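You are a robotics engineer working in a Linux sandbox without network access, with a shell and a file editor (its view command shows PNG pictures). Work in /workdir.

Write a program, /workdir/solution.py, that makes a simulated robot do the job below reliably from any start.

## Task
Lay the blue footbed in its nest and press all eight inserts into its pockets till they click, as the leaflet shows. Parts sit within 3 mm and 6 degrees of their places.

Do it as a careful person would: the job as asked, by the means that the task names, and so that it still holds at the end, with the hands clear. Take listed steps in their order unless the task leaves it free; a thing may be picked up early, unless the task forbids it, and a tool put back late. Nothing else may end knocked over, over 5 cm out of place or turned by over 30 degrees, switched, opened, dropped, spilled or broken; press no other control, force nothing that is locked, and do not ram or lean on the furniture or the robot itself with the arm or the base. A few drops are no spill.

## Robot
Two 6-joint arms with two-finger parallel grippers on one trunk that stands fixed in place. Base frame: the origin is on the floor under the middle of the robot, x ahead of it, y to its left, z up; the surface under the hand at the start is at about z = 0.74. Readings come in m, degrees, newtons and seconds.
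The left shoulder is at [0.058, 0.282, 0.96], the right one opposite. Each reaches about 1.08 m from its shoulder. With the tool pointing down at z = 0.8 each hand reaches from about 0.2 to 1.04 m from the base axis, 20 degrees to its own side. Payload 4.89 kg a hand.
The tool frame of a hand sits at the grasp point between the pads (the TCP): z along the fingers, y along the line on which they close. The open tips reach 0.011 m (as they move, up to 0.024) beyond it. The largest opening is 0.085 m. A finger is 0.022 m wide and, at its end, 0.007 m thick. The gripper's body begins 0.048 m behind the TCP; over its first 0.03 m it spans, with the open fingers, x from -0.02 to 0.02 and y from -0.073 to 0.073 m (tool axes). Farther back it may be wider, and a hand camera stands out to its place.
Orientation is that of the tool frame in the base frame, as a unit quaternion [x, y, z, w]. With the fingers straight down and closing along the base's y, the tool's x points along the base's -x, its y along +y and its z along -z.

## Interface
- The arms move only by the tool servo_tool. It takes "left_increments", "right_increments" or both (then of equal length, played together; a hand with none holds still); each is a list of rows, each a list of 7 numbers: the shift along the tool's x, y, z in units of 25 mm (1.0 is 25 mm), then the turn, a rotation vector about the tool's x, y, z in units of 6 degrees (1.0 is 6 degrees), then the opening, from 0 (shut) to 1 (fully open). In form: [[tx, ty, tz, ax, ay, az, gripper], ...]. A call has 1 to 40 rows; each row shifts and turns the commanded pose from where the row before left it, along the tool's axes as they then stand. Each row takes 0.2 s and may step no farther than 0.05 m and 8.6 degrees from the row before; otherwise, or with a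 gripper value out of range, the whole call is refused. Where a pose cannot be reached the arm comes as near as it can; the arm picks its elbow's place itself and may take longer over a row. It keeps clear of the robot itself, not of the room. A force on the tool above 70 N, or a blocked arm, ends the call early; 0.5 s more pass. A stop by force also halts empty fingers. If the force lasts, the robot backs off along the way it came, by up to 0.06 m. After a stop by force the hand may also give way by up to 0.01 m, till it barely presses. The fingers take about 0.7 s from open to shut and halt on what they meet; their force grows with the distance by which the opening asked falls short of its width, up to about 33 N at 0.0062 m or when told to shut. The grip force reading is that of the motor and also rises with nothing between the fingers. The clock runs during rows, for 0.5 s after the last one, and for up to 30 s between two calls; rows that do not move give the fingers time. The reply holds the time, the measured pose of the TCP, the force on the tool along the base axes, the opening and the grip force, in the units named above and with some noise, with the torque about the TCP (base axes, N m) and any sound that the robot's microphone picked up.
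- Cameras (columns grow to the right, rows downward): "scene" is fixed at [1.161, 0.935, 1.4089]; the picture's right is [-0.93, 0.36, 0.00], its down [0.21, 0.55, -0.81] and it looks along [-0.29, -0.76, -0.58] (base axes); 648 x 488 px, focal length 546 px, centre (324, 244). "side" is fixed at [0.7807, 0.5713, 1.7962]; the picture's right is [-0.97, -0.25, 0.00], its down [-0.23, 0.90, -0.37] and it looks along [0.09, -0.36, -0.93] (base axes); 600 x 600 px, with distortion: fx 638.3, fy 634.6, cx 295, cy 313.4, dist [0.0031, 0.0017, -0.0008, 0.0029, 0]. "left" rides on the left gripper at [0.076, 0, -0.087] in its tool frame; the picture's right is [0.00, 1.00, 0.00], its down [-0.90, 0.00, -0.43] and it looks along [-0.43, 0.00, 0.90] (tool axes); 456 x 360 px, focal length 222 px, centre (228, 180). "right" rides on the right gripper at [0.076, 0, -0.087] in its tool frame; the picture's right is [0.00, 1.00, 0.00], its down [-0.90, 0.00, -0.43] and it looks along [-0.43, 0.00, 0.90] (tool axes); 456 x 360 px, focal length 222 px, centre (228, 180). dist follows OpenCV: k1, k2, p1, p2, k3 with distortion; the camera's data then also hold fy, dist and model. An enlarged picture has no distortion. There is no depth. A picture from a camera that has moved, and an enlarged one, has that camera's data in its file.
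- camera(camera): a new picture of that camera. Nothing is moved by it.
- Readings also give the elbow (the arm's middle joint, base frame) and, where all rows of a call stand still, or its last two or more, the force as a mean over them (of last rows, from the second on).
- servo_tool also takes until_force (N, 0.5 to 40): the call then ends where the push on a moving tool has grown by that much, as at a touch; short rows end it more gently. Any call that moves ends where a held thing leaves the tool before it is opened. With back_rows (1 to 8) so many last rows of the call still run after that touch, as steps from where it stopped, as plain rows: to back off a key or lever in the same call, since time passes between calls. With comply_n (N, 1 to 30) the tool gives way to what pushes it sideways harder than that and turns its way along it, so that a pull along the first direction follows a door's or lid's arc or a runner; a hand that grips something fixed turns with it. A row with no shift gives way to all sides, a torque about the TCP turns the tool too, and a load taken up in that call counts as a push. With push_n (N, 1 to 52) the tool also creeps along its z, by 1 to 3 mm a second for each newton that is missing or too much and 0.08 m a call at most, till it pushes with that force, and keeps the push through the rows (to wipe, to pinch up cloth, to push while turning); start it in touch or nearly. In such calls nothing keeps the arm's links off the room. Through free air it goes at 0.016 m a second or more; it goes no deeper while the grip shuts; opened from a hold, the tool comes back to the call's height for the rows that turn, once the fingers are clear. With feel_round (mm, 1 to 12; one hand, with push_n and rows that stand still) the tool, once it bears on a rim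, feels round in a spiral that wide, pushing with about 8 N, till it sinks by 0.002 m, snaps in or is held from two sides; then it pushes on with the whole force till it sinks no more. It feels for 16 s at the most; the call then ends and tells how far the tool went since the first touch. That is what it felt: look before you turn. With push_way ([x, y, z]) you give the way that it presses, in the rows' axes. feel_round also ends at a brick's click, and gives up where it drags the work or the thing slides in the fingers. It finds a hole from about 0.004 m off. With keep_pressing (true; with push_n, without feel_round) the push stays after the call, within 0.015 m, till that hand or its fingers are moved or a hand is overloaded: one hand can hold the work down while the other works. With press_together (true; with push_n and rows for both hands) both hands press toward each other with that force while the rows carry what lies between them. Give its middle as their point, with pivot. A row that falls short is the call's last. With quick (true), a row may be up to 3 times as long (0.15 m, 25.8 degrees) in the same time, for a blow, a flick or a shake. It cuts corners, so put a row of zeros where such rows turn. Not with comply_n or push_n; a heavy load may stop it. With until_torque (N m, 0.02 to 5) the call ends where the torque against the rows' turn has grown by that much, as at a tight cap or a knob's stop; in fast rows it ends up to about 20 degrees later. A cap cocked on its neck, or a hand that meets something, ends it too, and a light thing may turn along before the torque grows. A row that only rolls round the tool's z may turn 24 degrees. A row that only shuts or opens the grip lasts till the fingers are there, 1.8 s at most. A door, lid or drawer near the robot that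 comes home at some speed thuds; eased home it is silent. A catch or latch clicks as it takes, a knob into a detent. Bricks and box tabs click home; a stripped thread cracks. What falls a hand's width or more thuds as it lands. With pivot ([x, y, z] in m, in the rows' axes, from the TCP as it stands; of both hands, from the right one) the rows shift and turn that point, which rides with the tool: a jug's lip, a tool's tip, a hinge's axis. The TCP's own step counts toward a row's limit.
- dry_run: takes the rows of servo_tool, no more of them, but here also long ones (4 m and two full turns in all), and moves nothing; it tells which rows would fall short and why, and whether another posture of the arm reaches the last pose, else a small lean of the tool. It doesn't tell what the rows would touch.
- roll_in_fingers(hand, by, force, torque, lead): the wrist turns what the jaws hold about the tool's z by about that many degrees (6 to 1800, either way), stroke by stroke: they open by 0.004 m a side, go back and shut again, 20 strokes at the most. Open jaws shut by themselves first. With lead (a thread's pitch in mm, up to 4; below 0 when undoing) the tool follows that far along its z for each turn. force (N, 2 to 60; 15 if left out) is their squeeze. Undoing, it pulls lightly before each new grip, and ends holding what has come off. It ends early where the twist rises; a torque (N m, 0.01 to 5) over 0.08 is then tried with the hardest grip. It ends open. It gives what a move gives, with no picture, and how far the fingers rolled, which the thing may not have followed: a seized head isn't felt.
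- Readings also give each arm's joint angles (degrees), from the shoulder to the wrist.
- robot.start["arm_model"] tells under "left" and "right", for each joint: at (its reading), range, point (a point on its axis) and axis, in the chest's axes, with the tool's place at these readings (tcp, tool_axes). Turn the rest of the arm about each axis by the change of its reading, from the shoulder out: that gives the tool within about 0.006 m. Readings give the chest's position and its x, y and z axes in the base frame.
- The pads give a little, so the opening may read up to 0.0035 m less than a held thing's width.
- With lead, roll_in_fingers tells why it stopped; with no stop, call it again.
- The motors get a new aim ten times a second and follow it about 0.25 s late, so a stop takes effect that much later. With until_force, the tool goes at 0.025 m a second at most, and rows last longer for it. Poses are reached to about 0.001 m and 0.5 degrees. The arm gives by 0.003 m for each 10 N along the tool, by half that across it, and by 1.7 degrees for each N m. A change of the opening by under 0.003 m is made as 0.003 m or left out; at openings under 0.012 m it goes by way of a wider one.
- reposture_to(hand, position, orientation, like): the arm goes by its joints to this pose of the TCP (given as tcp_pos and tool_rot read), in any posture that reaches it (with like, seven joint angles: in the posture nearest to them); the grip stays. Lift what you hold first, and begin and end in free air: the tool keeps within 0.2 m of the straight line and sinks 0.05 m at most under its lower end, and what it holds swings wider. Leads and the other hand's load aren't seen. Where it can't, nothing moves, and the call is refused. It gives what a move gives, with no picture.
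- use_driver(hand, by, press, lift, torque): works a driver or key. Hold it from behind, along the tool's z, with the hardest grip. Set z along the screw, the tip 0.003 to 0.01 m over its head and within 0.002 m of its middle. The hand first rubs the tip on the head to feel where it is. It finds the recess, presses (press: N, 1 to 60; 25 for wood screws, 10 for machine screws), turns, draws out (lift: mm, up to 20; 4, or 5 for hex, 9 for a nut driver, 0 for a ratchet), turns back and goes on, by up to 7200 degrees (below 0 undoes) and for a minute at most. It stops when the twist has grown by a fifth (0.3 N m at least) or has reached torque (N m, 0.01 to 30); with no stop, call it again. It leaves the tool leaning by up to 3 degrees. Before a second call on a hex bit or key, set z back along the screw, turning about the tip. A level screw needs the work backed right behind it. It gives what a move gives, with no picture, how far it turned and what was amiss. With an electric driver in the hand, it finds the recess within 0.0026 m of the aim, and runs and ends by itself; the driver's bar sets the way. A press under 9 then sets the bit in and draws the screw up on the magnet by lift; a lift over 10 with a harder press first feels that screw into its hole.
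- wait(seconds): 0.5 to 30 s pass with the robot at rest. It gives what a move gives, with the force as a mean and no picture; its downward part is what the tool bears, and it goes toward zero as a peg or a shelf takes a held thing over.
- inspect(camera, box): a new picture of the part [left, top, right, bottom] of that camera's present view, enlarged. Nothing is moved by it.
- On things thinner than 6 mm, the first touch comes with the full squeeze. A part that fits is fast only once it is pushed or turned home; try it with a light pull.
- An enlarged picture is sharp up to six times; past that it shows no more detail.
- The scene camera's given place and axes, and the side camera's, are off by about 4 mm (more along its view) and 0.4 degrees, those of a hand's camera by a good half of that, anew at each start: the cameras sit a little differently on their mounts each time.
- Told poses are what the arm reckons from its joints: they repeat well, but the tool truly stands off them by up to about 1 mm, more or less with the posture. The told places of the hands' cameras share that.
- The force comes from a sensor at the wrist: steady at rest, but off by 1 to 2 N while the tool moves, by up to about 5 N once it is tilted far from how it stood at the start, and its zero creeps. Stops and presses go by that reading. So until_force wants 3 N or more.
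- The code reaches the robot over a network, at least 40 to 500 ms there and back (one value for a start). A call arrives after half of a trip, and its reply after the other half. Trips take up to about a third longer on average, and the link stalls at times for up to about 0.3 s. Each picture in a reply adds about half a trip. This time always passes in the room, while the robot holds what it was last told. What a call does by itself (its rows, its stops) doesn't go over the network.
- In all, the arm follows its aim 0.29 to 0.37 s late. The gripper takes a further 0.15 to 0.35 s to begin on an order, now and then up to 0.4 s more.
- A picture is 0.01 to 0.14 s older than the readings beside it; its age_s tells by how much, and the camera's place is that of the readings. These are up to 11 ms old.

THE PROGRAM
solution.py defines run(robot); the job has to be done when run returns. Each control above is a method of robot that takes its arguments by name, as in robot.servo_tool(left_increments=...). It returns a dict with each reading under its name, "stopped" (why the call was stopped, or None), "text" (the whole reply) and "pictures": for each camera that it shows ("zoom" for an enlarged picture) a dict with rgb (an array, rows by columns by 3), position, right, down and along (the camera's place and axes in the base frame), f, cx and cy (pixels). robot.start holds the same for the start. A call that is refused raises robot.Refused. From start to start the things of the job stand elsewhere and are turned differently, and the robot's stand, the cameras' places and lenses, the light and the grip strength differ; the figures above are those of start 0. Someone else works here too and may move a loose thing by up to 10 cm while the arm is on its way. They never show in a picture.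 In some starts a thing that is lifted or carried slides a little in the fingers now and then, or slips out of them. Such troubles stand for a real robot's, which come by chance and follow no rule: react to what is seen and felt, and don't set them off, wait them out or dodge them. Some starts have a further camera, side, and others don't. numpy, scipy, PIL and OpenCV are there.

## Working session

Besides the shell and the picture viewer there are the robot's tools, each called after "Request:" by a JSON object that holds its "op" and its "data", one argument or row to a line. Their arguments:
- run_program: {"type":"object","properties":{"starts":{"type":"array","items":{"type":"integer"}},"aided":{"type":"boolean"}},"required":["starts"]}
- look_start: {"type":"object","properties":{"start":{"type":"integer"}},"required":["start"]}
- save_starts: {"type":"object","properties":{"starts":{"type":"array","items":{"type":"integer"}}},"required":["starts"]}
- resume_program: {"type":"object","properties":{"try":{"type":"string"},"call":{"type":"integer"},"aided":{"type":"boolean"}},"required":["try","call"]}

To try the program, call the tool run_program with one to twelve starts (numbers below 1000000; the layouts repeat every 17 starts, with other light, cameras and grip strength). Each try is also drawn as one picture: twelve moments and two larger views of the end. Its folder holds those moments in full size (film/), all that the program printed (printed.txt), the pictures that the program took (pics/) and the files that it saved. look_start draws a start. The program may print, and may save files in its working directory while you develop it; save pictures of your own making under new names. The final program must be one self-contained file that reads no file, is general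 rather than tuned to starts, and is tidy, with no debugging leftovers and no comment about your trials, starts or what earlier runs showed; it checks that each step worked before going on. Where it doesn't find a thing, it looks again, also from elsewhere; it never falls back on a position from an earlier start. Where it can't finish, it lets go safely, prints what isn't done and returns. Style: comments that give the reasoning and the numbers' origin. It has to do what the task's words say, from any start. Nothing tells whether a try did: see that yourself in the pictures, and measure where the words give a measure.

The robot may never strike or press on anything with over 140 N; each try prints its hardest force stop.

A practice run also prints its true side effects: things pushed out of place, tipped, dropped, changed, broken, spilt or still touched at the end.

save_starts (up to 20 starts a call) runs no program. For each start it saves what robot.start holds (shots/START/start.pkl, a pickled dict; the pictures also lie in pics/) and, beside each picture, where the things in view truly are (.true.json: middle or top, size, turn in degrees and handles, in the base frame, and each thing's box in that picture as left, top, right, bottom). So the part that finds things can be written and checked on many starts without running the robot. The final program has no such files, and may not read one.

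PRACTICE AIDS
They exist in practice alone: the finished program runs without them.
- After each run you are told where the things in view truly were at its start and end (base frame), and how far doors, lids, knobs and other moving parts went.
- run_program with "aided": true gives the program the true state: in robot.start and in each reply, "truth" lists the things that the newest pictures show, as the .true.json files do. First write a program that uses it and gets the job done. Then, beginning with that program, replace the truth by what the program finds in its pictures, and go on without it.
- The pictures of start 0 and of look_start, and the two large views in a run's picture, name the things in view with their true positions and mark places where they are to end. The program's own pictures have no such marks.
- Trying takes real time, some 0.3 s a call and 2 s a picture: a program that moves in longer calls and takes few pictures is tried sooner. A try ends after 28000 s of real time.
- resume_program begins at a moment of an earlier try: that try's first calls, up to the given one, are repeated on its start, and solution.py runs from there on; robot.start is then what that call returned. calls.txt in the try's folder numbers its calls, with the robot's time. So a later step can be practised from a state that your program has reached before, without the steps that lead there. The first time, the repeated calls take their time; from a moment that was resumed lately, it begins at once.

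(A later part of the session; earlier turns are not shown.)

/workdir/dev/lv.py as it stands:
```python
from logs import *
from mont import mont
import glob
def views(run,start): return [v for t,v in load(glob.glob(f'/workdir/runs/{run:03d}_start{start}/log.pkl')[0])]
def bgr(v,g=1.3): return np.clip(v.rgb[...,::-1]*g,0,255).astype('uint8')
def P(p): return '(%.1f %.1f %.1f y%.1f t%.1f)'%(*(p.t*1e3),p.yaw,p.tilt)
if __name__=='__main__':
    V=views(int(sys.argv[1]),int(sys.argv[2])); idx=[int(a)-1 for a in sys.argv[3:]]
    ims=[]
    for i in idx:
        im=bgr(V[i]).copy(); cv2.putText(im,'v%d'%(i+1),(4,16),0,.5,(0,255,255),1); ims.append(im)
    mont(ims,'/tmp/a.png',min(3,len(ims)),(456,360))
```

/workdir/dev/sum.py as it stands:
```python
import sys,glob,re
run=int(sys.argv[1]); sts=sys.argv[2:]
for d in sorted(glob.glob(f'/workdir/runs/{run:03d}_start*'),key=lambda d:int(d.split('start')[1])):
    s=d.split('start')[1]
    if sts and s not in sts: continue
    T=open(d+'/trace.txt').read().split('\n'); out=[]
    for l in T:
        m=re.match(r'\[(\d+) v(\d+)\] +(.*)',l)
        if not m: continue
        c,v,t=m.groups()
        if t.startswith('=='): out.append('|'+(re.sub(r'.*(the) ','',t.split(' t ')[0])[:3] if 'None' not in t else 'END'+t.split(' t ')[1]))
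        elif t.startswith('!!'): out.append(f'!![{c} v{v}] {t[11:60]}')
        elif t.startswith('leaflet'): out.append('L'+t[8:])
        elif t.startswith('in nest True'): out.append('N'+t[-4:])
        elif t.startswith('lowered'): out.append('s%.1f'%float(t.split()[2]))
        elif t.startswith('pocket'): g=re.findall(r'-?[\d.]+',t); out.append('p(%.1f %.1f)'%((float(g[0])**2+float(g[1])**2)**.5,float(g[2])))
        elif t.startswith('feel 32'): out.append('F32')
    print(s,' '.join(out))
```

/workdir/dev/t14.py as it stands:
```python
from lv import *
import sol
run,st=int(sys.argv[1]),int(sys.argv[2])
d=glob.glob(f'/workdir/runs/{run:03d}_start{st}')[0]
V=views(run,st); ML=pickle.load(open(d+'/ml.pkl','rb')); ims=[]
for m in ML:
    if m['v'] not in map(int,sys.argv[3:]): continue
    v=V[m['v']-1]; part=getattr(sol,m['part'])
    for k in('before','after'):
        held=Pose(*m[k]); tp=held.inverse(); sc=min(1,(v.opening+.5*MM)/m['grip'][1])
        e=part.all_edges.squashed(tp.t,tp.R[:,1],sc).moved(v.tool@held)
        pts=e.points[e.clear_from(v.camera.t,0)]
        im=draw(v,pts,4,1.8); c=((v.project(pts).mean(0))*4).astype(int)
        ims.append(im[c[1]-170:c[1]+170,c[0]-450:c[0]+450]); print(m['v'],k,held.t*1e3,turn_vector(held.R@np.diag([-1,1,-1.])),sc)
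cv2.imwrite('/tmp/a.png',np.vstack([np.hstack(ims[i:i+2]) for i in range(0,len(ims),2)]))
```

Request:
{"op": "run_program", "data": {
  "starts": [223,224,225,226,227,228]
}}

```text
start 223: the program ran to its end; ended at 758 s after 346 calls; force stops 0; side effects: none; picture: runs/027_start223/film.png
truly, at the start (base frame, m): footbed nest middle [0.892, 0.221, 0.751], turned 166.0 degrees; blue footbed middle [1.107, 0.361, 0.76], turned -53.0 degrees; heel ring middle [0.864, -0.01, 0.744], turned -38.0 degrees; arch rib middle [0.664, 0.123, 0.744], turned -159.0 degrees; arch rib middle [0.612, 0.036, 0.75], turned -77.0 degrees; green ball cushion middle [0.819, -0.144, 0.75], turned -84.0 degrees; yellow ball cushion middle [0.8, -0.05, 0.752], turned -35.0 degrees; purple toe cushion middle [0.716, -0.083, 0.752], turned -130.0 degrees; pink toe cushion middle [0.731, 0.048, 0.752], turned -167.0 degrees; heel plug middle [0.893, -0.053, 0.746], turned -86.0 degrees; yellow cloth middle [0.621, -0.237, 0.756], its own corners [[0.586, -0.209, 0.759], [0.526, -0.306, 0.741], [0.622, -0.171, 0.751], [0.695, -0.212, 0.745]], 23% lying open; cushion board middle [0.73, -0.037, 0.744], turned -135.0 degrees
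truly, at the end (base frame, m): footbed nest middle [0.887, 0.291, 0.751], turned 163.0 degrees; blue footbed middle [0.888, 0.291, 0.756], turned 163.0 degrees; heel ring middle [0.978, 0.251, 0.76], turned -56.0 degrees; arch rib middle [0.924, 0.287, 0.76], turned 162.0 degrees; arch rib middle [0.919, 0.269, 0.76], turned -17.0 degrees; green ball cushion middle [0.838, 0.282, 0.76], turned 163.0 degrees; yellow ball cushion middle [0.848, 0.328, 0.76], turned 163.0 degrees; purple toe cushion middle [0.784, 0.298, 0.76], turned 162.0 degrees; pink toe cushion middle [0.797, 0.34, 0.76], turned 163.0 degrees; heel plug middle [0.978, 0.251, 0.761], turned -72.0 degrees; cushion board middle [0.73, -0.037, 0.744], turned -135.0 degrees; yellow cloth middle [0.621, -0.237, 0.756], its own corners [[0.586, -0.209, 0.759], [0.526, -0.306, 0.741], [0.622, -0.171, 0.751], [0.695, -0.212, 0.745]], 23% lying open
To find the nest: the views of the nest don't agree.
To press in the heel plug: it lies beside its pocket.
To press in the first arch rib: it isn't down in its pocket.
To press in the second arch rib: it lies beside its pocket.
The footbed lies in its nest with all eight inserts clicked home.

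start 224: the program ran to its end; ended at 906 s after 421 calls; force stops 0; side effects: none; picture: runs/027_start224/film.png
truly, at the start (base frame, m): footbed nest middle [0.906, 0.204, 0.751], turned 117.0 degrees; blue footbed middle [1.122, 0.411, 0.76], turned -17.0 degrees; heel ring middle [0.733, 0.035, 0.752], turned -115.0 degrees; arch rib middle [0.713, 0.135, 0.75], turned -108.0 degrees; arch rib middle [0.658, 0.043, 0.752], turned -138.0 degrees; green ball cushion middle [0.802, -0.099, 0.752], turned -127.0 degrees; yellow ball cushion middle [0.849, 0.043, 0.751], turned 59.0 degrees; purple toe cushion middle [0.751, -0.048, 0.752], turned -130.0 degrees; pink toe cushion middle [0.863, -0.038, 0.752], turned -144.0 degrees; heel plug middle [0.795, 0.076, 0.754], turned 126.0 degrees; yellow cloth middle [0.656, -0.202, 0.756], its own corners [[0.622, -0.174, 0.759], [0.561, -0.271, 0.741], [0.658, -0.136, 0.751], [0.731, -0.177, 0.745]], 23% lying open; cushion board middle [0.766, -0.002, 0.744], turned -135.0 degrees
truly, at the end (base frame, m): footbed nest middle [0.906, 0.204, 0.751], turned 117.0 degrees; blue footbed middle [0.907, 0.204, 0.756], turned 117.0 degrees; heel ring middle [0.943, 0.112, 0.76], turned -103.0 degrees; arch rib middle [0.913, 0.167, 0.76], turned -63.0 degrees; arch rib middle [0.93, 0.175, 0.76], turned -63.0 degrees; green ball cushion middle [0.866, 0.233, 0.76], turned 117.0 degrees; yellow ball cushion middle [0.906, 0.259, 0.76], turned 118.0 degrees; purple toe cushion middle [0.84, 0.284, 0.76], turned 117.0 degrees; pink toe cushion middle [0.879, 0.304, 0.76], turned 117.0 degrees; heel plug middle [0.943, 0.112, 0.761], turned 108.0 degrees; cushion board middle [0.766, -0.002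, 0.744], turned -135.0 degrees
To lay the footbed in its nest: it is no longer where it was seen.
To press in the heel plug: its place in the fingers can't be made out.
To press in the second arch rib: it lies beside its pocket.
To press in the second arch rib: it has slid in the fingers.
To press in the pink toe cushion: it has slid in the fingers.
To press in the pink toe cushion: it has slid in the fingers.
The footbed lies in its nest with all eight inserts clicked home.

start 225: the program ran to its end; ended at 607 s after 282 calls; force stops 0; side effects: none; picture: runs/027_start225/film.png
truly, at the start (base frame, m): footbed nest middle [0.861, 0.284, 0.751], turned -135.0 degrees; blue footbed middle [1.116, 0.471, 0.76], turned -57.0 degrees; heel ring middle [0.656, 0.099, 0.752], turned 49.0 degrees; arch rib middle [0.683, 0.266, 0.744], turned -58.0 degrees; arch rib middle [0.571, 0.128, 0.751], turned 8.0 degrees; green ball cushion middle [0.722, -0.022, 0.752], turned -128.0 degrees; yellow ball cushion middle [0.741, 0.083, 0.752], turned -141.0 degrees; purple toe cushion middle [0.68, 0.023, 0.752], turned -130.0 degrees; pink toe cushion middle [0.792, 0.033, 0.752], turned -144.0 degrees; heel plug middle [0.73, 0.166, 0.749], turned 149.0 degrees; yellow cloth middle [0.585, -0.131, 0.756], its own corners [[0.551, -0.103, 0.759], [0.491, -0.2, 0.741], [0.587, -0.065, 0.751], [0.66, -0.106, 0.745]], 23% lying open; cushion board middle [0.695, 0.069, 0.744], turned -135.0 degrees
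truly, at the end (base frame, m): footbed nest middle [0.861, 0.284, 0.751], turned -135.0 degrees; blue footbed middle [0.861, 0.284, 0.756], turned -136.0 degrees; heel ring middle [0.939, 0.345, 0.76], turned 64.0 degrees; arch rib middle [0.895, 0.301, 0.76], turned -135.0 degrees; arch rib middle [0.882, 0.314, 0.76], turned 45.0 degrees; green ball cushion middle [0.845, 0.236, 0.76], turned -136.0 degrees; yellow ball cushion middle [0.809, 0.267, 0.76], turned -136.0 degrees; purple toe cushion middle [0.805, 0.196, 0.76], turned -136.0 degrees; pink toe cushion middle [0.775, 0.228, 0.76], turned -135.0 degrees; heel plug middle [0.939, 0.345, 0.761], turned 154.0 degrees; cushion board middle [0.695, 0.068, 0.744], turned -135.0 degrees; yellow cloth middle [0.585, -0.131, 0.756], its own corners [[0.551, -0.103, 0.759], [0.491, -0.2, 0.741], [0.587, -0.065, 0.751], [0.66, -0.106, 0.745]], 23% lying open
To press in the first arch rib: it isn't where it was let go.
The footbed lies in its nest with all eight inserts clicked home.

start 226: the program ran to its end; ended at 676 s after 306 calls; force stops 0; side effects: none; picture: runs/027_start226/film.png
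truly, at the start (base frame, m): footbed nest middle [0.865, 0.193, 0.751], turned -32.0 degrees; blue footbed middle [1.088, 0.335, 0.76], turned -69.0 degrees; heel ring middle [0.665, -0.033, 0.752], turned -135.0 degrees; arch rib middle [0.681, 0.099, 0.751], turned 134.0 degrees; arch rib middle [0.623, 0.008, 0.752], turned -138.0 degrees; green ball cushion middle [0.793, -0.169, 0.75], turned 175.0 degrees; yellow ball cushion middle [0.769, -0.04, 0.752], turned -120.0 degrees; purple toe cushion middle [0.716, -0.083, 0.752], turned -130.0 degrees; pink toe cushion middle [0.822, -0.087, 0.752], turned 88.0 degrees; heel plug middle [0.725, 0.028, 0.754], turned -135.0 degrees; yellow cloth middle [0.621, -0.237, 0.756], its own corners [[0.586, -0.209, 0.759], [0.526, -0.306, 0.741], [0.622, -0.171, 0.751], [0.695, -0.212, 0.745]], 23% lying open; cushion board middle [0.73, -0.037, 0.744], turned -135.0 degrees
truly, at the end (base frame, m): footbed nest middle [0.865, 0.193, 0.751], turned -32.0 degrees; blue footbed middle [0.866, 0.194, 0.756], turned -32.0 degrees; heel ring middle [0.788, 0.255, 0.76], turned -107.0 degrees; arch rib middle [0.842, 0.223, 0.76], turned 148.0 degrees; arch rib middle [0.832, 0.207, 0.76], turned -33.0 degrees; green ball cushion middle [0.916, 0.19, 0.76], turned -32.0 degrees; yellow ball cushion middle [0.894, 0.147, 0.76], turned -33.0 degrees; purple toe cushion middle [0.964, 0.16, 0.76], turned -33.0 degrees; pink toe cushion middle [0.941, 0.123, 0.76], turned -32.0 degrees; heel plug middle [0.788, 0.255, 0.761], turned -126.0 degrees; cushion board middle [0.731, -0.038, 0.744], turned -135.0 degrees; yellow cloth middle [0.621, -0.237, 0.756], its own corners [[0.586, -0.209, 0.759], [0.526, -0.306, 0.741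], [0.622, -0.171, 0.751], [0.695, -0.212, 0.745]], 23% lying open
To press in the heel plug: it isn't where it was let go.
To press in the first arch rib: the move was cut short (stopped in row 12 (left hand): the held thing left the tool; the commanded pose is now the measured one).
To press in the green ball cushion: it slipped out of the fingers.
The footbed lies in its nest with all eight inserts clicked home.

start 227: the program ran to its end; ended at 788 s after 375 calls; force stops 0; side effects: none; picture: runs/027_start227/film.png
truly, at the start (base frame, m): footbed nest middle [0.879, 0.219, 0.751], turned -79.0 degrees; blue footbed middle [1.091, 0.361, 0.76], turned -52.0 degrees; heel ring middle [0.665, -0.033, 0.752], turned -135.0 degrees; arch rib middle [0.616, 0.121, 0.744], turned 16.0 degrees; arch rib middle [0.623, 0.008, 0.752], turned -138.0 degrees; green ball cushion middle [0.785, -0.164, 0.752], turned 138.0 degrees; yellow ball cushion middle [0.862, -0.06, 0.752], turned -57.0 degrees; purple toe cushion middle [0.716, -0.083, 0.752], turned -130.0 degrees; pink toe cushion middle [0.802, -0.086, 0.752], turned 47.0 degrees; heel plug middle [0.765, 0.072, 0.746], turned 28.0 degrees; yellow cloth middle [0.621, -0.237, 0.756], its own corners [[0.586, -0.209, 0.759], [0.526, -0.306, 0.741], [0.622, -0.171, 0.751], [0.695, -0.212, 0.745]], 23% lying open; cushion board middle [0.73, -0.037, 0.744], turned -135.0 degrees
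truly, at the end (base frame, m): footbed nest middle [0.879, 0.219, 0.751], turned -79.0 degrees; blue footbed middle [0.88, 0.219, 0.756], turned -79.0 degrees; heel ring middle [0.872, 0.317, 0.76], turned -109.0 degrees; arch rib middle [0.885, 0.256, 0.76], turned 100.0 degrees; arch rib middle [0.866, 0.253, 0.76], turned -80.0 degrees; green ball cushion middle [0.911, 0.179, 0.76], turned -79.0 degrees; yellow ball cushion middle [0.865, 0.166, 0.76], turned -79.0 degrees; purple toe cushion middle [0.921, 0.123, 0.76], turned -79.0 degrees; pink toe cushion middle [0.878, 0.115, 0.76], turned -80.0 degrees; heel plug middle [0.872, 0.317, 0.761], turned 65.0 degrees; cushion board middle [0.731, -0.037, 0.744], turned -135.0 degrees; yellow cloth middle [0.621, -0.237, 0.756], its own corners [[0.586, -0.209, 0.759], [0.526, -0.306, 0.741], [0.622, -0.171, 0.751], [0.695, -0.212, 0.745]], 23% lying open
To press in the heel plug: the move was cut short (stopped in row 2 (left hand): the held thing left the tool; the commanded pose is now the measured one).
To press in the first arch rib: it lies beside its pocket.
To press in the second arch rib: it didn't click.
To press in the green ball cushion: it has slid in the fingers.
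To press in the purple toe cushion: it has slid in the fingers.
The footbed lies in its nest with all eight inserts clicked home.

start 228: the program ran to its end; ended at 588 s after 277 calls; force stops 0; side effects: none; picture: runs/027_start228/film.png
truly, at the start (base frame, m): footbed nest middle [0.842, 0.279, 0.751], turned -35.0 degrees; blue footbed middle [1.068, 0.487, 0.76], turned -16.0 degrees; heel ring middle [0.629, 0.074, 0.752], turned -135.0 degrees; arch rib middle [0.698, 0.236, 0.744], turned -29.0 degrees; arch rib middle [0.588, 0.114, 0.752], turned -138.0 degrees; green ball cushion middle [0.731, -0.028, 0.752], turned -127.0 degrees; yellow ball cushion middle [0.741, 0.083, 0.752], turned -141.0 degrees; purple toe cushion middle [0.68, 0.023, 0.752], turned -130.0 degrees; pink toe cushion middle [0.694, 0.156, 0.752], turned -169.0 degrees; heel plug middle [0.783, 0.132, 0.746], turned 61.0 degrees; yellow cloth middle [0.585, -0.131, 0.756], its own corners [[0.551, -0.103, 0.759], [0.491, -0.2, 0.741], [0.587, -0.065, 0.751], [0.66, -0.106, 0.745]], 23% lying open; cushion board middle [0.695, 0.069, 0.744], turned -135.0 degrees
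truly, at the end (base frame, m): footbed nest middle [0.842, 0.279, 0.751], turned -35.0 degrees; blue footbed middle [0.842, 0.278, 0.756], turned -35.0 degrees; heel ring middle [0.768, 0.344, 0.76], turned -110.0 degrees; arch rib middle [0.809, 0.293, 0.76], turned -35.0 degrees; arch rib middle [0.82, 0.309, 0.76], turned -35.0 degrees; green ball cushion middle [0.892, 0.272, 0.76], turned -35.0 degrees; yellow ball cushion middle [0.869, 0.231, 0.76], turned -35.0 degrees; purple toe cushion middle [0.939, 0.239, 0.76], turned -35.0 degrees; pink toe cushion middle [0.914, 0.203, 0.76], turned -35.0 degrees; heel plug middle [0.768, 0.344, 0.761], turned 65.0 degrees; cushion board middle [0.695, 0.069, 0.744], turned -135.0 degrees; yellow cloth middle [0.585, -0.131, 0.756], its own corners [[0.551, -0.103, 0.759], [0.491, -0.2, 0.741], [0.587, -0.065, 0.751], [0.66, -0.106, 0.745]], 23% lying open
To lay the footbed in its nest: the move was cut short (stopped in row 7 (left hand): the held thing left the tool; the commanded pose is now the measured one).
To press in the heel plug: it isn't where it was let go.
The footbed lies in its nest with all eight inserts clicked home.
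```

```bash
cd /workdir && python3 dev/sum.py 27; for s in 223 224 225 226 227 228; do echo "--- $s"; grep -n "SPOIL\|exact.*t[2-4][0-9]\.\|SETBACK\|pocket False" runs/027_start$s/trace.txt | cut -c1-130; done
```

```text
223 |nes L0.91 !![20 v9] the views of the nest don't agree |nes L0.89 L0.85 |foo s2.1 |foo s1.1 |foo N0.89 |hee s0.2 p(0.2 1.5) |hee s5.7 p(3.0 0.3) !![117 v39] it lies beside its pocket |foo N0.91 |hee p(3.3 4.1) s0.7 p(0.1 1.0) |fir s3.0 p(1.0 1.8) !![166 v53] it isn't down in its pocket |foo N0.89 |fir p(0.2 0.0) F32 |sec s3.3 p(3.4 0.7) !![201 v65] it lies beside its pocket |foo N0.87 |sec p(21.8 1.8) p(2.7 1.8) s0.5 |sec s1.0 p(0.2 1.3) |yel s-0.0 p(0.6 2.1) |gre s2.0 s2.0 s1.8 p(0.6 1.4) |pin s0.1 p(0.3 1.5) |pur s0.1 p(0.8 2.8) |foo N0.88 |END751.5
224 |nes L0.89 L0.57 |foo s3.2 |foo !![41 v15] it is no longer where it was seen |foo s3.6 s0.7 |foo N0.94 |hee s0.3 p(0.2 1.5) |hee !![107 v36] its place in the fingers can't be made out |foo s0.8 N0.91 |hee s3.9 p(0.5 1.3) |fir s4.0 p(0.9 5.8) |sec s3.1 p(2.6 5.7) !![198 v67] it lies beside its pocket |foo N0.92 |sec p(15.8 6.7) p(3.5 6.7) !![216 v74] it has slid in the fingers |foo s1.3 N0.92 |sec p(19.5 3.3) s-0.3 |sec s1.1 p(0.1 1.3) |yel s2.8 s2.9 s2.7 p(1.1 4.6) |gre s2.9 s3.1 s2.7 p(0.3 1.5) |pin !![338 v107] it has slid in the fingers |foo s0.4 N0.93 |pin !![361 v114] it has slid in the fingers |foo s0.5 N0.92 |pin s0.5 p(0.4 1.4) |pur s2.3 p(0.4 1.6) |foo N0.92 |END898.6
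225 |nes L0.85 L0.82 |foo s1.4 |foo s1.5 |foo N0.88 |hee s0.2 p(0.3 1.4) |hee s6.2 p(0.3 1.3) |fir s3.6 !![119 v37] it isn't where it was let go |foo N0.89 |fir p(2.4 1.6) p(16.7 1.6) s2.6 |fir s0.6 p(0.3 1.3) |sec s4.6 p(1.1 1.6) F32 |yel s1.8 p(0.6 1.6) |gre s0.4 p(0.2 1.6) |pin s0.4 p(0.0 1.5) |pur s1.3 p(1.7 3.4) |foo N0.88 |END599.9
226 |nes L0.73 L0.81 |foo s3.2 |foo s0.9 |foo N0.90 |hee s0.0 p(0.7 2.1) |hee s6.8 !![97 v31] it isn't where it was let go |foo N0.91 |hee p(3.0 3.9) s0.5 p(0.3 1.0) |fir !![136 v43] the move was cut short (stopped in row 12 (left h |foo N0.91 |fir s0.7 p(0.3 1.2) |sec s3.9 p(1.7 2.0) |yel s2.0 p(0.2 1.7) |gre s1.3 |gre !![242 v74] it slipped out of the fingers |foo N0.90 |gre p(1.0 0.0) |pin s-0.2 p(0.6 1.4) |pur s-0.1 p(0.5 3.5) |foo N0.90 |END669.2
227 |nes L0.83 L0.82 |foo s6.5 |foo s1.5 |foo N0.86 |hee s1.2 p(0.2 1.6) |hee !![93 v30] the move was cut short (stopped in row 2 (left ha |foo N0.86 |hee p(2.1 6.1) s0.5 p(0.3 1.2) |fir s2.5 p(3.9 5.2) !![138 v44] it lies beside its pocket |foo N0.92 |fir p(3.1 1.6) p(22.2 1.6) s0.2 |fir s2.1 p(0.1 1.6) |sec s3.5 p(0.1 6.1) F32 !![207 v63] it didn't click |foo N0.88 |sec p(18.3 5.8) s1.4 p(0.2 1.7) |yel s0.5 p(1.4 3.1) |gre !![270 v82] it has slid in the fingers |foo s2.5 N0.89 |gre s0.7 p(0.8 2.3) |pin s0.6 p(0.5 1.7) |pur !![337 v101] it has slid in the fingers |foo s2.2 N0.90 |pur s0.4 p(1.4 3.1) |foo N0.89 |END781.4
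228 |nes L0.85 L0.83 |foo s2.4 |foo !![45 v15] the move was cut short (stopped in row 7 (left ha |foo s1.4 |foo N0.90 |hee s0.4 p(0.6 3.0) |hee s6.3 !![108 v34] it isn't where it was let go |foo N0.90 |hee p(3.7 4.5) s0.7 p(0.5 1.3) |fir s3.4 p(0.2 1.2) |sec s3.3 p(0.1 6.0) |yel s-0.1 p(0.9 2.7) |gre s0.0 p(1.0 2.3) |pin s-0.2 p(0.6 3.1) |pur s0.1 p(1.5 3.2) |foo N0.88 |END581.6
--- 223
8:[20 v9] !! SETBACK the views of the nest don't agree
76:[110 v37]  SPOIL [-0.53586068 -1.85360896  2.        ]
84:[117 v39]  pocket False d(-2.80 -0.94 0.35 | 2.5 -1.1 -150.1)
85:[117 v39] !! SETBACK it lies beside its pocket
91:[127 v44]  exact red (978.9 253.2 770.3 y-3.7 t29.5) PLUG_PART top 0.87
93:[127 v44]  pocket False d(1.72 2.79 4.11 | -29.7 -29.6 -157.6)
115:[155 v51]  SPOIL [-0.60680052 -1.93961391  2.00000135]
126:[166 v53] !! SETBACK it isn't down in its pocket
145:[194 v63]  SPOIL [-0.95021636 -3.02194071  2.        ]
153:[201 v65]  pocket False d(-1.10 -3.25 0.69 | -4.9 -15.0 -179.3)
154:[201 v65] !! SETBACK it lies beside its pocket
160:[211 v70]  exact white (924.6 288.4 764.9 y162.7 t44.5) RIB_PART top 0.87
161:[211 v70]  pocket False d(6.10 20.94 1.79 | -42.5 13.1 0.1)
163:[211 v70]  pocket False d(0.38 2.72 1.79 | -42.5 13.1 0.1)
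--- 224
29:[41 v15] !! SETBACK it is no longer where it was seen
80:[105 v35]  SPOIL [2.93341264 0.09217011 2.        ]
81:[107 v36] !! SETBACK its place in the fingers can't be made out
113:[150 v48]  SPOIL [1.73611539 0.93699733 1.99999521]
134:[191 v65]  SPOIL [-2.6850607  -1.46385801  2.00001406]
142:[198 v67]  pocket False d(-2.56 0.08 5.69 | -3.2 7.2 -0.3)
143:[198 v67] !! SETBACK it lies beside its pocket
150:[208 v72]  pocket False d(13.26 8.55 6.67 | -4.1 9.4 0.2)
152:[208 v72]  pocket False d(-3.48 -0.63 6.67 | -4.1 9.4 0.2)
160:[216 v74] !! SETBACK it has slid in the fingers
169:[231 v79]  exact white (931.2 179.4 767.1 y118.8 t42.8) RIB_ON_SIDE top 0.91
170:[231 v79]  pocket False d(17.18 9.12 3.32 | -20.8 37.4 -0.0)
256:[338 v107] !! SETBACK it has slid in the fingers
274:[361 v114] !! SETBACK it has slid in the fingers
--- 225
62:[84 v28]  exact red (732.9 168.5 754.2 y-5.7 t35.2) PLUG_PART  0.92
68:[90 v29]  SPOIL [ 0.62421765 -2.60392653  2.        ]
87:[112 v35]  SPOIL [ 1.9100269  -1.95000974  2.00000291]
94:[119 v37] !! SETBACK it isn't where it was let go
100:[129 v42]  exact white (893.8 302.7 765.7 y44.3 t37.2) RIB_PART top 0.96
102:[129 v42]  pocket False d(-1.62 1.71 1.58 | -40.5 40.7 170.5)
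103:[129 v42]  pocket False d(11.71 -11.97 1.58 | -40.5 40.7 170.5)
137:[176 v54]  SPOIL [ 1.71555973 -1.75306357  2.00001262]
--- 226
71:[90 v29]  SPOIL [-1.18193267 -2.11500409  2.        ]
78:[97 v31] !! SETBACK it isn't where it was let go
84:[107 v36]  exact red (789.5 257.4 770.4 y-2.5 t27.7) PLUG_PART top 0.92
86:[107 v36]  pocket False d(1.23 2.74 3.91 | -21.1 18.4 32.0)
108:[135 v43]  SPOIL [1.35584829 2.11837502 2.00002615]
110:[136 v43] !! SETBACK the move was cut short (stopped in row 12 (left hand): the held thing left the tool; the commanded pose i
139:[178 v57]  SPOIL [-1.19158422 -1.88245652  2.00000004]
188:[242 v74] !! SETBACK it slipped out of the fingers
--- 227
72:[90 v29]  SPOIL [0.23108329 2.9809262  2.        ]
77:[93 v30] !! SETBACK the move was cut short (stopped in row 2 (left hand): the held thing left the tool; the commanded pose is n
83:[103 v35]  exact red (870.8 315.6 772.8 y-0.7 t34.4) PLUG_PART top 0.97
85:[103 v35]  pocket False d(-0.15 -2.07 6.14 | 26.9 -25.8 77.2)
107:[131 v42]  SPOIL [-2.75347307 -0.50060364  1.99999862]
115:[138 v44]  pocket False d(-3.86 -0.30 5.17 | 9.5 1.3 -179.7)
116:[138 v44] !! SETBACK it lies beside its pocket
122:[148 v49]  exact white (886.3 257.8 765.2 y100.2 t44.7) RIB_PART top 0.91
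124:[148 v49]  pocket False d(2.97 0.99 1.56 | 67.4 12.2 166.4)
125:[148 v49]  pocket False d(21.77 4.37 1.56 | 67.4 12.2 166.4)
161:[195 v61]  SPOIL [2.78946931 0.50686211 1.99999366]
172:[207 v63] !! SETBACK it didn't click
179:[217 v68]  pocket False d(-18.00 -3.26 5.77 | -17.5 -3.0 179.1)
224:[270 v82] !! SETBACK it has slid in the fingers
275:[337 v101] !! SETBACK it has slid in the fingers
--- 228
33:[45 v15] !! SETBACK the move was cut short (stopped in row 7 (left hand): the held thing left the tool; the commanded pose is n
80:[101 v32]  SPOIL [-2.92177062 -0.78632523  2.        ]
87:[108 v34] !! SETBACK it isn't where it was let go
94:[118 v39]  exact red (770.9 345.2 770.9 y-7.0 t38.5) PLUG_PART  0.80
96:[118 v39]  pocket False d(3.39 1.50 4.55 | -0.9 39.0 31.8)
119:[146 v46]  SPOIL [1.56293398 2.21665563 2.00003463]
139:[171 v53]  SPOIL [-1.4498302  -2.06280543  1.99995792]
```

```bash
cd /workdir && sed -n '78,82p;154,160p;247,258p;266,276p;283,295p' runs/027_start224/trace.txt | cut -c1-200; echo; sed -n '216,226p;268,277p' runs/027_start227/trace.txt | cut -c1-200; echo; sed -n '1,12p;115,135p' runs/027_start223/trace.txt | cut -c1-200
```

```text
[104 v35]   jaws 13.0 F[-0.1, 0.2, 0.1] op 17.6 gf 10.0 d(0.36 -0.29 -0.02 | -0.1 0.2 -0.2)
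[105 v35]  took d(-1.53 -2.59 -0.01 | 0.0 0.0 -0.0) 0.85 F[0.1, 0.3, -1.0] op 17.6 gf 10.0
[105 v35]  SPOIL [2.93341264 0.09217011 2.        ]
[107 v36] !! SETBACK its place in the fingers can't be made out
[107 v36] == lay the footbed in its nest t 258.7
[212 v73]   feel 4 False d(0.76 0.51 -0.56 | 0.3 0.2 -0.1) F[-0.3, 0.0, 0.1] op 66.2 gf 0.1
[213 v73]   jaws 50.8 F[-0.3, 0.0, 0.3] op 56.2 gf 12.5 d(0.76 0.41 -0.66 | 0.3 0.2 -0.1)
[214 v73]  took d(0.30 -3.07 -0.03 | -0.0 0.0 -0.1) 0.76 F[-0.5, 0.1, -0.6] op 56.2 gf 12.5
[216 v74]  in hand d(1.55 0.05 0.33 | -0.1 -7.5 -0.2) [0.55 0.55 0.59 0.59 0.59 0.59 0.72 0.42 0.71 0.76 0.44 0.75 0.76 0.45
 0.75] F[0.2, -0.1, -0.9] op 56.2 gf 12.7
[216 v74]  bed d(-0.83 -4.07 -0.00 | -0.0 -0.0 -0.1) 0.88
[216 v74] !! SETBACK it has slid in the fingers
[325 v102] == press in the pink toe cushion t 709.6
[330 v105]  exact pink (863.8 -36.5 756.5 y-142.3 t0.3) PINK_PART  0.94
[330 v105]  levelled d(-0.04 -0.00 0.24 | 0.2 0.2 0.0) 0.94
[334 v106]   feel 4 False d(-0.16 0.13 -0.06 | 0.2 0.1 -0.1) F[-0.4, -0.2, 0.0] op 54.7 gf 0.1
[335 v106]   jaws 39.8 F[0.2, -0.3, 0.0] op 43.9 gf 10.4 d(-0.26 0.13 0.34 | 0.1 0.2 -0.1)
[336 v106]  took d(0.17 -0.72 -0.00 | -0.0 -0.0 0.0) 0.86 F[0.1, -0.2, -1.2] op 43.9 gf 9.9
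[338 v107]  in hand d(-0.56 1.13 0.53 | -0.6 0.3 -1.2) [0.66 0.66 0.62 0.62 0.57 0.59 0.57 0.6  0.68 0.61 0.7  0.7  0.63 0.7
 0.82 0.82 0.83 0.79 0.71 0.81] F[0.5, -0.8, -0.2] op 43.9 gf 9.9
[338 v107]  bed d(1.82 0.47 0.00 | 0.0 0.0 0.3) 0.84
[338 v107] !! SETBACK it has slid in the fingers
[338 v107] == lay the footbed in its nest t 738.2
[339 v107]   astray d(-0.73 -0.06 1.49 | -0.1 -0.0 -0.1)
[353 v112]  exact pink (864.7 -37.1 756.2 y-143.6 t0.5) PINK_PART  0.93
[353 v112]  levelled d(-0.01 0.05 0.57 | 0.3 0.4 0.1) 0.91
[357 v113]   feel 4 False d(0.10 -0.54 -0.26 | 0.1 0.0 0.1) F[0.2, -0.4, 0.1] op 55.1 gf 0.2
[358 v113]   jaws 39.8 F[0.3, -0.5, 0.2] op 43.9 gf 10.3 d(0.10 -0.54 -0.06 | -0.0 0.1 -0.1)
[359 v113]  took d(-0.68 0.20 -0.00 | -0.0 -0.0 -0.1) 0.90 F[0.4, -0.3, -0.7] op 43.9 gf 9.5
[361 v114]  in hand d(-0.57 1.11 0.53 | -0.6 -0.2 -1.5) [0.69 0.69 0.64 0.65 0.61 0.62 0.62 0.64 0.7  0.32 0.72 0.72 0.58 0.72
 0.85 0.62 0.85 0.81 0.63 0.84] F[0.3, -0.6, -0.6] op 43.9 gf 9.8
[361 v114]  bed d(1.09 -1.45 0.00 | 0.0 0.0 0.3) 0.82
[361 v114] !! SETBACK it has slid in the fingers
[361 v114] == lay the footbed in its nest t 785.0
[362 v114]   astray d(-0.57 -0.61 1.37 | -0.4 -0.1 -0.2)
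[371 v116] == press in the pink toe cushion t 804.2
[376 v119]  exact pink (864.1 -36.1 756.7 y-145.0 t0.6) PINK_PART  0.94
[376 v119]  levelled d(-0.06 0.02 0.11 | 0.4 0.4 0.1) 0.92
[380 v120]   feel 4 False d(0.04 -0.06 0.13 | 0.0 -0.0 -0.3) F[-0.1, -0.4, -0.2] op 55.1 gf 0.1
[381 v120]   jaws 39.8 F[0.2, -0.5, -0.1] op 43.9 gf 10.1 d(-0.06 -0.06 0.33 | 0.0 -0.0 -0.3)
[382 v120]  took d(0.05 -0.64 0.00 | -0.0 -0.0 0.1) 0.89 F[-0.2, -0.4, -0.7] op 43.9 gf 10.0
[384 v121]  in hand d(-0.20 1.19 0.48 | -0.5 0.1 -0.9) [0.64 0.64 0.58 0.58 0.55 0.56 0.56 0.58 0.66 0.67 0.69 0.7  0.71 0.69
 0.81 0.8  0.83 0.75 0.75 0.79] F[0.2, -1.0, -0.2] op 43.9 gf 10.1
[384 v121]  bed d(2.11 -1.89 0.00 | 0.0 0.0 0.2) 0.84
[386 v121]   feel 3.0 False d(0.03 -0.10 0.56 | -0.2 0.0 -0.0) F[0.2, -1.0, 0.0] op 45.4 gf 11.1
[386 v121]   lowered short 0.54 pre [-0.27  0.    0.06] goal (878.9 302.9 767.2 y118.9 t0.0)
[387 v121]   jaws 49.8 F[0.1, -0.2, 0.7] op 50.4 gf 0.0 d(0.03 0.00 0.76 | -0.2 0.0 -0.0)
[389 v122]  bed d(0.03 0.05 0.00 | 0.0 0.0 -0.1) 0.82

[262 v80]  exact green (785.9 -165.0 756.4 y138.1 t16.4) GREEN_PART  0.87
[262 v80]  not level
[266 v81]   feel 4 False d(0.03 0.07 -0.30 | -0.0 -0.1 -0.0) F[0.5, 0.6, 0.9] op 51.2 gf 0.0
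[267 v81]   jaws 36.5 F[0.6, 0.5, 1.2] op 40.4 gf 9.3 d(0.03 0.17 -0.10 | -0.0 -0.1 -0.0)
[268 v81]  took d(0.08 0.36 -0.00 | 0.0 0.0 0.0) 0.84 F[-0.2, 0.2, -0.5] op 39.6 gf 6.9
[270 v82]  in hand d(5.00 0.52 -1.29 | -0.0 1.4 -0.3) [0.2  0.39 0.22 0.21 0.17 0.11 0.13 0.3  0.1  0.31 0.51 0.69 0.34 0.51
 0.68 0.3  0.49 0.86 0.89 0.27 0.77 0.36 0.31 0.77 0.16] F[-1.3, 1.5, -0.4] op 39.6 gf 7.9
[270 v82]  bed d(-0.17 0.03 0.00 | 0.0 0.0 -0.0) 0.70
[270 v82] !! SETBACK it has slid in the fingers
[270 v82] == lay the footbed in its nest t 585.5
[271 v82]   astray d(1.02 -0.89 0.08 | -0.2 -0.2 0.3)
[329 v99]  levelled d(-0.01 0.02 -1.03 | -0.0 0.3 -0.0) 0.94
[333 v100]   feel 4 False d(0.72 0.11 0.27 | 0.1 -0.0 -0.1) F[0.2, 0.2, 0.4] op 54.4 gf 0.0
[334 v100]   jaws 39.5 F[0.1, 0.7, 0.4] op 43.9 gf 11.5 d(0.72 0.31 -0.43 | 0.1 -0.0 -0.1)
[335 v100]  took d(0.58 -0.09 0.07 | -0.0 -0.0 0.2) 0.75 F[0.2, 0.1, 0.0] op 43.9 gf 11.1
[337 v101]  in hand d(0.36 0.24 0.47 | -0.4 6.0 -0.1) [0.61 0.4  0.66 0.4  0.57 0.43 0.56 0.44 0.86 0.87 0.86 0.89 0.92 0.92
 0.89 0.89 0.92 0.88 0.88 0.91] F[-0.7, 0.8, 0.2] op 43.9 gf 11.2
[337 v101]  bed d(0.39 -0.22 0.00 | -0.0 -0.0 -0.1) 0.79
[337 v101] !! SETBACK it has slid in the fingers
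[337 v101] == lay the footbed in its nest t 718.0
[340 v101]   feel 3.0 True d(-0.53 0.19 2.20 | 0.1 0.1 0.1) F[0.4, 0.5, 1.4] op 43.9 gf 11.1

[1 v1] == find the nest t 0.0
[9 v5]  leaflet 0.91
[9 v5]  room {'leaflet': ['(1036.0 46.3 741.4 y-134.4 t62.1)'], 'cloth': ['(618.3 -236.7 800.0 y0.0 t0.0)'], 'board': ['(727.8 -39.0 748.0 y44.8 t0.0)']} 222
[11 v6]   markfit d(-1.58 -0.44 0.29 | 0.0 0.0 2.0) 0.96
[11 v6]  mark (889.9 218.9 752.3 y166.0 t0.0)
[14 v6]   feel 3.0 True d(-0.03 -0.17 5.07 | 0.0 0.1 -0.2) F[0.0, 0.1, 1.1] op 0.0 gf 20.6
[20 v9]  calibrated (889.3 205.3 746.0 y167.1 t0.0) d(4.69 -20.17 13.30 | -4.8 -1.3 -0.0)
[20 v9] !! SETBACK the views of the nest don't agree
[20 v9] == find the nest t 49.9
[26 v11]   astray d(-0.90 0.00 -1.00 | 0.0 0.1 0.3)
[29 v13]  leaflet 0.89
[29 v13]  room {'leaflet': ['(1036.6 46.4 740.3 y-134.6 t61.9)'], 'cloth': ['(623.0 -217.5 800.0 y0.0 t0.0)'], 'board': ['(727.6 -37.3 748.0 y44.9 t0.0)'], 'footbed': []} 223
[155 v51]  SPOIL [-0.60680052 -1.93961391  2.00000135]
[157 v52]  in hand d(-0.18 -0.04 0.00 | -0.0 -0.2 -0.1) [0.51 0.52 0.61 0.55 0.94 0.94 0.52 0.43 0.43 0.62 0.59 0.61 0.94 0.94
 0.96] F[-0.1, 0.0, -0.5] op 11.6 gf 11.6
[157 v52]  bed d(0.54 -0.00 -0.00 | 0.0 0.0 -0.0) 0.94
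[159 v52]   feel 3.0 True d(0.08 -0.31 0.95 | 0.0 0.2 -0.1) F[0.1, -0.3, 0.3] op 11.9 gf 11.8
[159 v52]   lowered short 2.95 pre [ 0.38 -0.41  0.05] goal (917.9 268.1 765.7 y162.6 t0.0)
[160 v52]   jaws 16.9 F[0.2, 0.0, -0.1] op 17.3 gf 0.2 d(-0.02 -0.31 -0.18 | 0.0 0.2 -0.1)
[162 v53]  bed d(-0.16 0.03 0.00 | 0.0 0.0 -0.2) 0.86
[162 v53]  pocket True d(-1.02 -0.23 1.78 | 0.5 2.0 0.3)
[165 v53]    text: heard: snap
[165 v53]   feel 18 True d(0.61 -0.15 15.60 | -0.1 0.1 -0.4) F[-0.1, 0.8, -0.4] op 0.0 gf 18.0
[166 v53] !! SETBACK it isn't down in its pocket
[166 v53] == lay the footbed in its nest t 384.1
[171 v55]  exact blue (887.2 289.6 760.7 y162.5 t0.3) FOOTBED  0.81
[171 v55]  levelled d(0.01 -0.02 -0.58 | 0.3 -0.0 0.0) 0.81
[171 v55]  in nest True d(-1.33 0.17 0.22 | -0.0 -0.0 0.2) 0.89
[171 v55] == press in the first arch rib t 396.4
[175 v57]   astray d(0.21 -0.47 -1.45 | 0.1 0.0 -0.1)
[176 v58]  exact white (917.9 267.7 763.2 y163.3 t0.6) RIB_PART top 0.99
[176 v58]  levelled d(-0.00 0.00 -0.03 | 0.6 -0.0 0.0) 0.98
[176 v58]  pocket True d(-0.21 0.10 0.00 | -0.0 -0.0 0.8)
```

```bash
cd /workdir/dev && python3 t14.py 27 224 36 107 114 && cp /tmp/a.png /tmp/b.png && python3 t14.py 27 227 82 101 && python3 -c "
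import cv2,numpy as np
a=cv2.imread('/tmp/b.png');b=cv2.imread('/tmp/a.png');print(a.shape,b.shape)
c=np.vstack([a,b]);cv2.imwrite('/tmp/a.png',cv2.resize(c,None,fx=.8,fy=.8,interpolation=cv2.INTER_AREA))"
```

```text
107 before [11.57 -0.02 16.82] [ 6.05  6.24 89.75] 0.9910826528877331
107 after [11.01  1.12 17.35] [ 5.87  6.84 88.47] 0.9910826528877331
114 before [12.31 -0.02 16.29] [ 6.21  6.32 89.73] 0.9910826528877331
114 after [11.74  1.09 16.82] [ 5.61  6.55 88.22] 0.9910826528877331
82 before [-0.81 -1.67 20.43] [ -30.53    1.36 -172.43] 0.967208642760993
82 after [ 4.19 -1.14 19.14] [ -32.64    1.46 -172.38] 0.967208642760993
101 before [-7.67  0.06 17.36] [ 0.02 -0.15 89.9 ] 0.997752808988764
101 after [-7.31  0.31 17.83] [ 4.44  4.93 89.68] 0.997752808988764
(680, 1800, 3) (680, 1800, 3)
```

View /tmp/a.png

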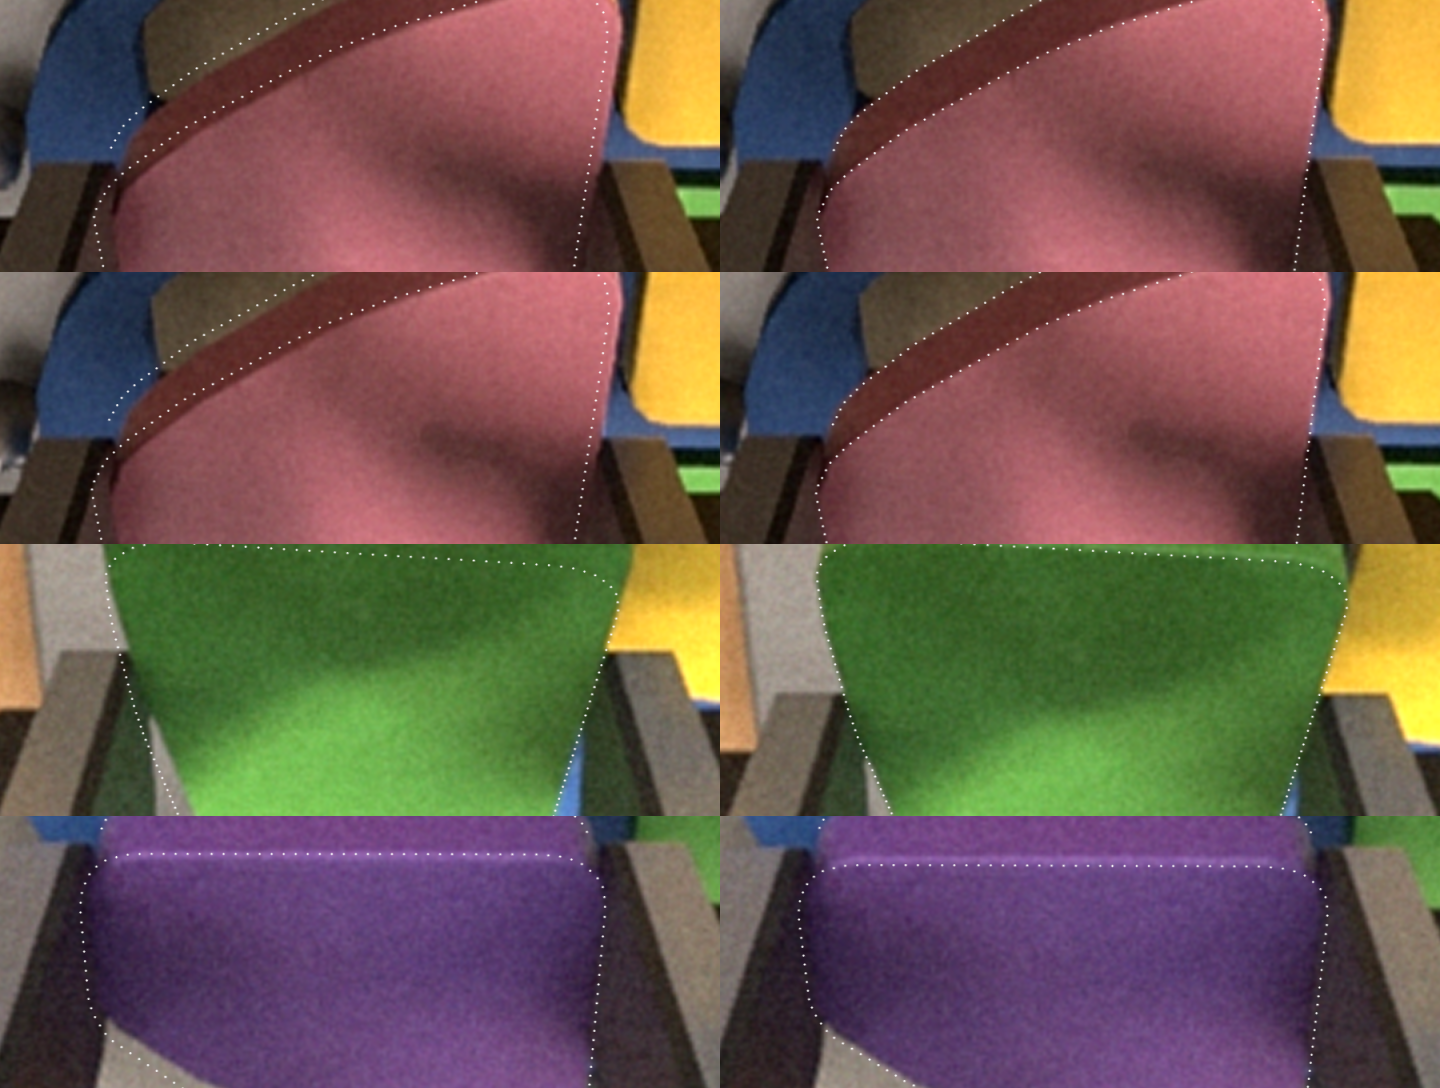

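```bash
cd /workdir && grep -h "calibrated\|in hand\|lowered\|pocket\|== press" runs/027_start224/trace.txt | cut -c1-150 | sed 's/\[0\..*//' 
```

```text
[20 v9]  calibrated (905.7 204.7 752.4 y118.7 t0.0) d(-0.18 0.89 -1.61 | -0.2 0.7 -1.2)
[33 v12]   lowered short 3.21 pre [-0.27 -0.23 -0.31] goal (820.0 440.0 747.8 y14.9 t0.0)
[56 v20]  in hand d(-0.53 1.56 0.34 | -0.1 -0.3 -0.1) 
[58 v21]  in hand d(-0.01 0.33 0.00 | 0.0 -0.0 -0.1) 
[60 v21]   lowered short 3.58 pre [-0.69 -0.16  0.68] goal (902.8 205.5 759.8 y118.6 t0.0)
[62 v22]  in hand d(-0.09 0.14 -0.07 | 0.0 -0.5 -0.0) 
[64 v23]  in hand d(0.02 0.01 -0.01 | 0.0 -0.0 -0.0) 
[66 v23]   lowered short 0.69 pre [ 0.26 -0.35  0.29] goal (902.9 205.5 759.8 y118.6 t0.0)
[72 v25] == press in the heel ring t 182.9
[85 v30]  in hand d(-0.05 1.02 0.03 | -0.0 0.9 0.0) 
[87 v30]   lowered short 0.33 pre [ 0.58 -0.15  0.34] goal (941.0 114.4 767.2 y13.4 t0.0)
[90 v31]  pocket True d(0.02 -0.18 1.50 | 0.1 -0.7 -105.0)
[94 v31] == press in the heel plug t 232.1
[110 v36]   lowered short 0.80 pre 
[117 v38] == press in the heel plug t 281.3
[130 v43]  in hand d(-1.03 0.52 0.14 | -0.0 0.3 0.0) 
[132 v43]   lowered short 3.87 pre [-0.12  0.57 -0.04] goal (941.3 114.4 769.4 y-16.7 t0.0)
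[135 v44]  pocket True d(0.42 0.18 1.32 | -0.4 0.2 -135.1)
[139 v44] == press in the first arch rib t 325.1
[152 v49]  in hand d(-0.70 0.03 0.03 | -0.1 -0.6 1.4) 
[154 v49]   lowered short 3.98 pre [-0.3   0.37 -0.21] goal (911.8 169.4 766.3 y118.6 t0.0)
[157 v50]  pocket True d(-0.86 0.11 5.80 | 1.9 -5.6 1.2)
[161 v50] == press in the second arch rib t 364.4
[193 v66]  in hand d(-0.62 0.04 -0.01 | -0.0 1.3 -0.1) 
[195 v66]   lowered short 3.09 pre [-0.58 -0.16 -0.71] goal (929.1 178.3 766.3 y118.8 t0.0)
[198 v67]  pocket False d(-2.56 0.08 5.69 | -3.2 7.2 -0.3)
[198 v67] !! SETBACK it lies beside its pocket
[203 v69] == press in the second arch rib t 440.9
[208 v72]  pocket False d(13.26 8.55 6.67 | -4.1 9.4 0.2)
[208 v72]  pocket False d(-3.48 -0.63 6.67 | -4.1 9.4 0.2)
[216 v74]  in hand d(1.55 0.05 0.33 | -0.1 -7.5 -0.2) 
[219 v74]   lowered short 1.33 pre [-0.67 -0.01  0.73] goal (928.0 175.5 769.4 y118.8 t10.2)
[226 v76] == press in the second arch rib t 491.9
[231 v79]  pocket False d(17.18 9.12 3.32 | -20.8 37.4 -0.0)
[240 v80]   lowered short -0.35 pre [-0.27  0.43 -0.53] goal (820.0 180.0 752.5 y118.8 t21.4)
[242 v80] == press in the second arch rib t 556.6
[255 v85]  in hand d(-0.63 0.01 0.01 | -0.0 -1.0 0.2) 
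[257 v85]   lowered short 1.10 pre [-0.28 -0.24  0.4 ] goal (929.9 175.1 767.7 y118.7 t0.0)
[260 v86]  pocket True d(-0.06 -0.06 1.29 | -0.3 0.8 0.2)
[264 v86] == press in the yellow ball cushion t 603.6
[277 v91]  in hand d(0.24 0.19 0.06 | 0.0 -0.0 -0.0) 
[279 v91]   lowered short 2.81 pre [ 0.04 -0.09 -0.19] goal (904.3 259.1 766.3 y118.7 t0.0)
[281 v92]  in hand d(-0.10 0.24 0.05 | 0.0 -0.3 -0.1) 
[283 v92]   lowered short 2.86 pre [-0.18 -0.71  0.26] goal (904.6 258.4 766.3 y118.8 t0.0)
[285 v93]  in hand d(-0.02 0.14 0.05 | -0.0 -0.2 -0.2) 
[287 v93]   lowered short 2.71 pre [-0.57 -0.98 -0.08] goal (904.2 259.6 766.3 y118.8 t0.0)
[290 v94]  pocket True d(-0.23 -1.10 4.63 | -2.5 4.7 1.1)
[294 v94] == press in the green ball cushion t 653.5
[308 v99]  in hand d(0.36 0.14 0.02 | -0.0 -0.7 -0.5) 
[310 v99]   lowered short 2.91 pre 
[312 v100]  in hand d(-0.13 0.12 0.02 | -0.0 -0.3 -0.0) 
[314 v100]   lowered short 3.09 pre [ 0.81  0.15 -0.01] goal (866.8 233.0 766.3 y118.7 t0.0)
[316 v101]  in hand d(-0.02 0.34 0.06 | -0.1 -0.1 0.0) 
[318 v101]   lowered short 2.74 pre [ 1.01  0.34 -0.06] goal (865.5 232.0 766.3 y118.7 t0.0)
[321 v102]  pocket True d(-0.15 0.21 1.50 | -0.7 0.5 0.3)
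[325 v102] == press in the pink toe cushion t 709.6
[338 v107]  in hand d(-0.56 1.13 0.53 | -0.6 0.3 -1.2) 
[341 v107]   lowered short 0.37 pre [ 0.67  0.54 -0.2 ] goal (863.9 -37.2 755.8 y-142.2 t0.0)
[348 v109] == press in the pink toe cushion t 757.7
[361 v114]  in hand d(-0.57 1.11 0.53 | -0.6 -0.2 -1.5) 
[364 v114]   lowered short 0.49 pre [ 0.23 -0.01 -0.02] goal (864.0 -36.9 755.8 y-143.6 t0.0)
[371 v116] == press in the pink toe cushion t 804.2
[384 v121]  in hand d(-0.20 1.19 0.48 | -0.5 0.1 -0.9) 
[386 v121]   lowered short 0.54 pre [-0.27  0.    0.06] goal (878.9 302.9 767.2 y118.9 t0.0)
[389 v122]  pocket True d(0.37 -0.17 1.38 | 0.3 0.9 -0.3)
[393 v122] == press in the purple toe cushion t 848.1
[406 v127]  in hand d(-0.50 0.83 0.52 | -0.2 -0.3 -0.6) 
[408 v127]   lowered short 2.28 pre [-0.05 -0.77  0.46] goal (840.6 282.4 766.6 y118.7 t0.0)
[411 v128]  pocket True d(0.03 0.35 1.61 | -0.1 0.8 -0.5)
```

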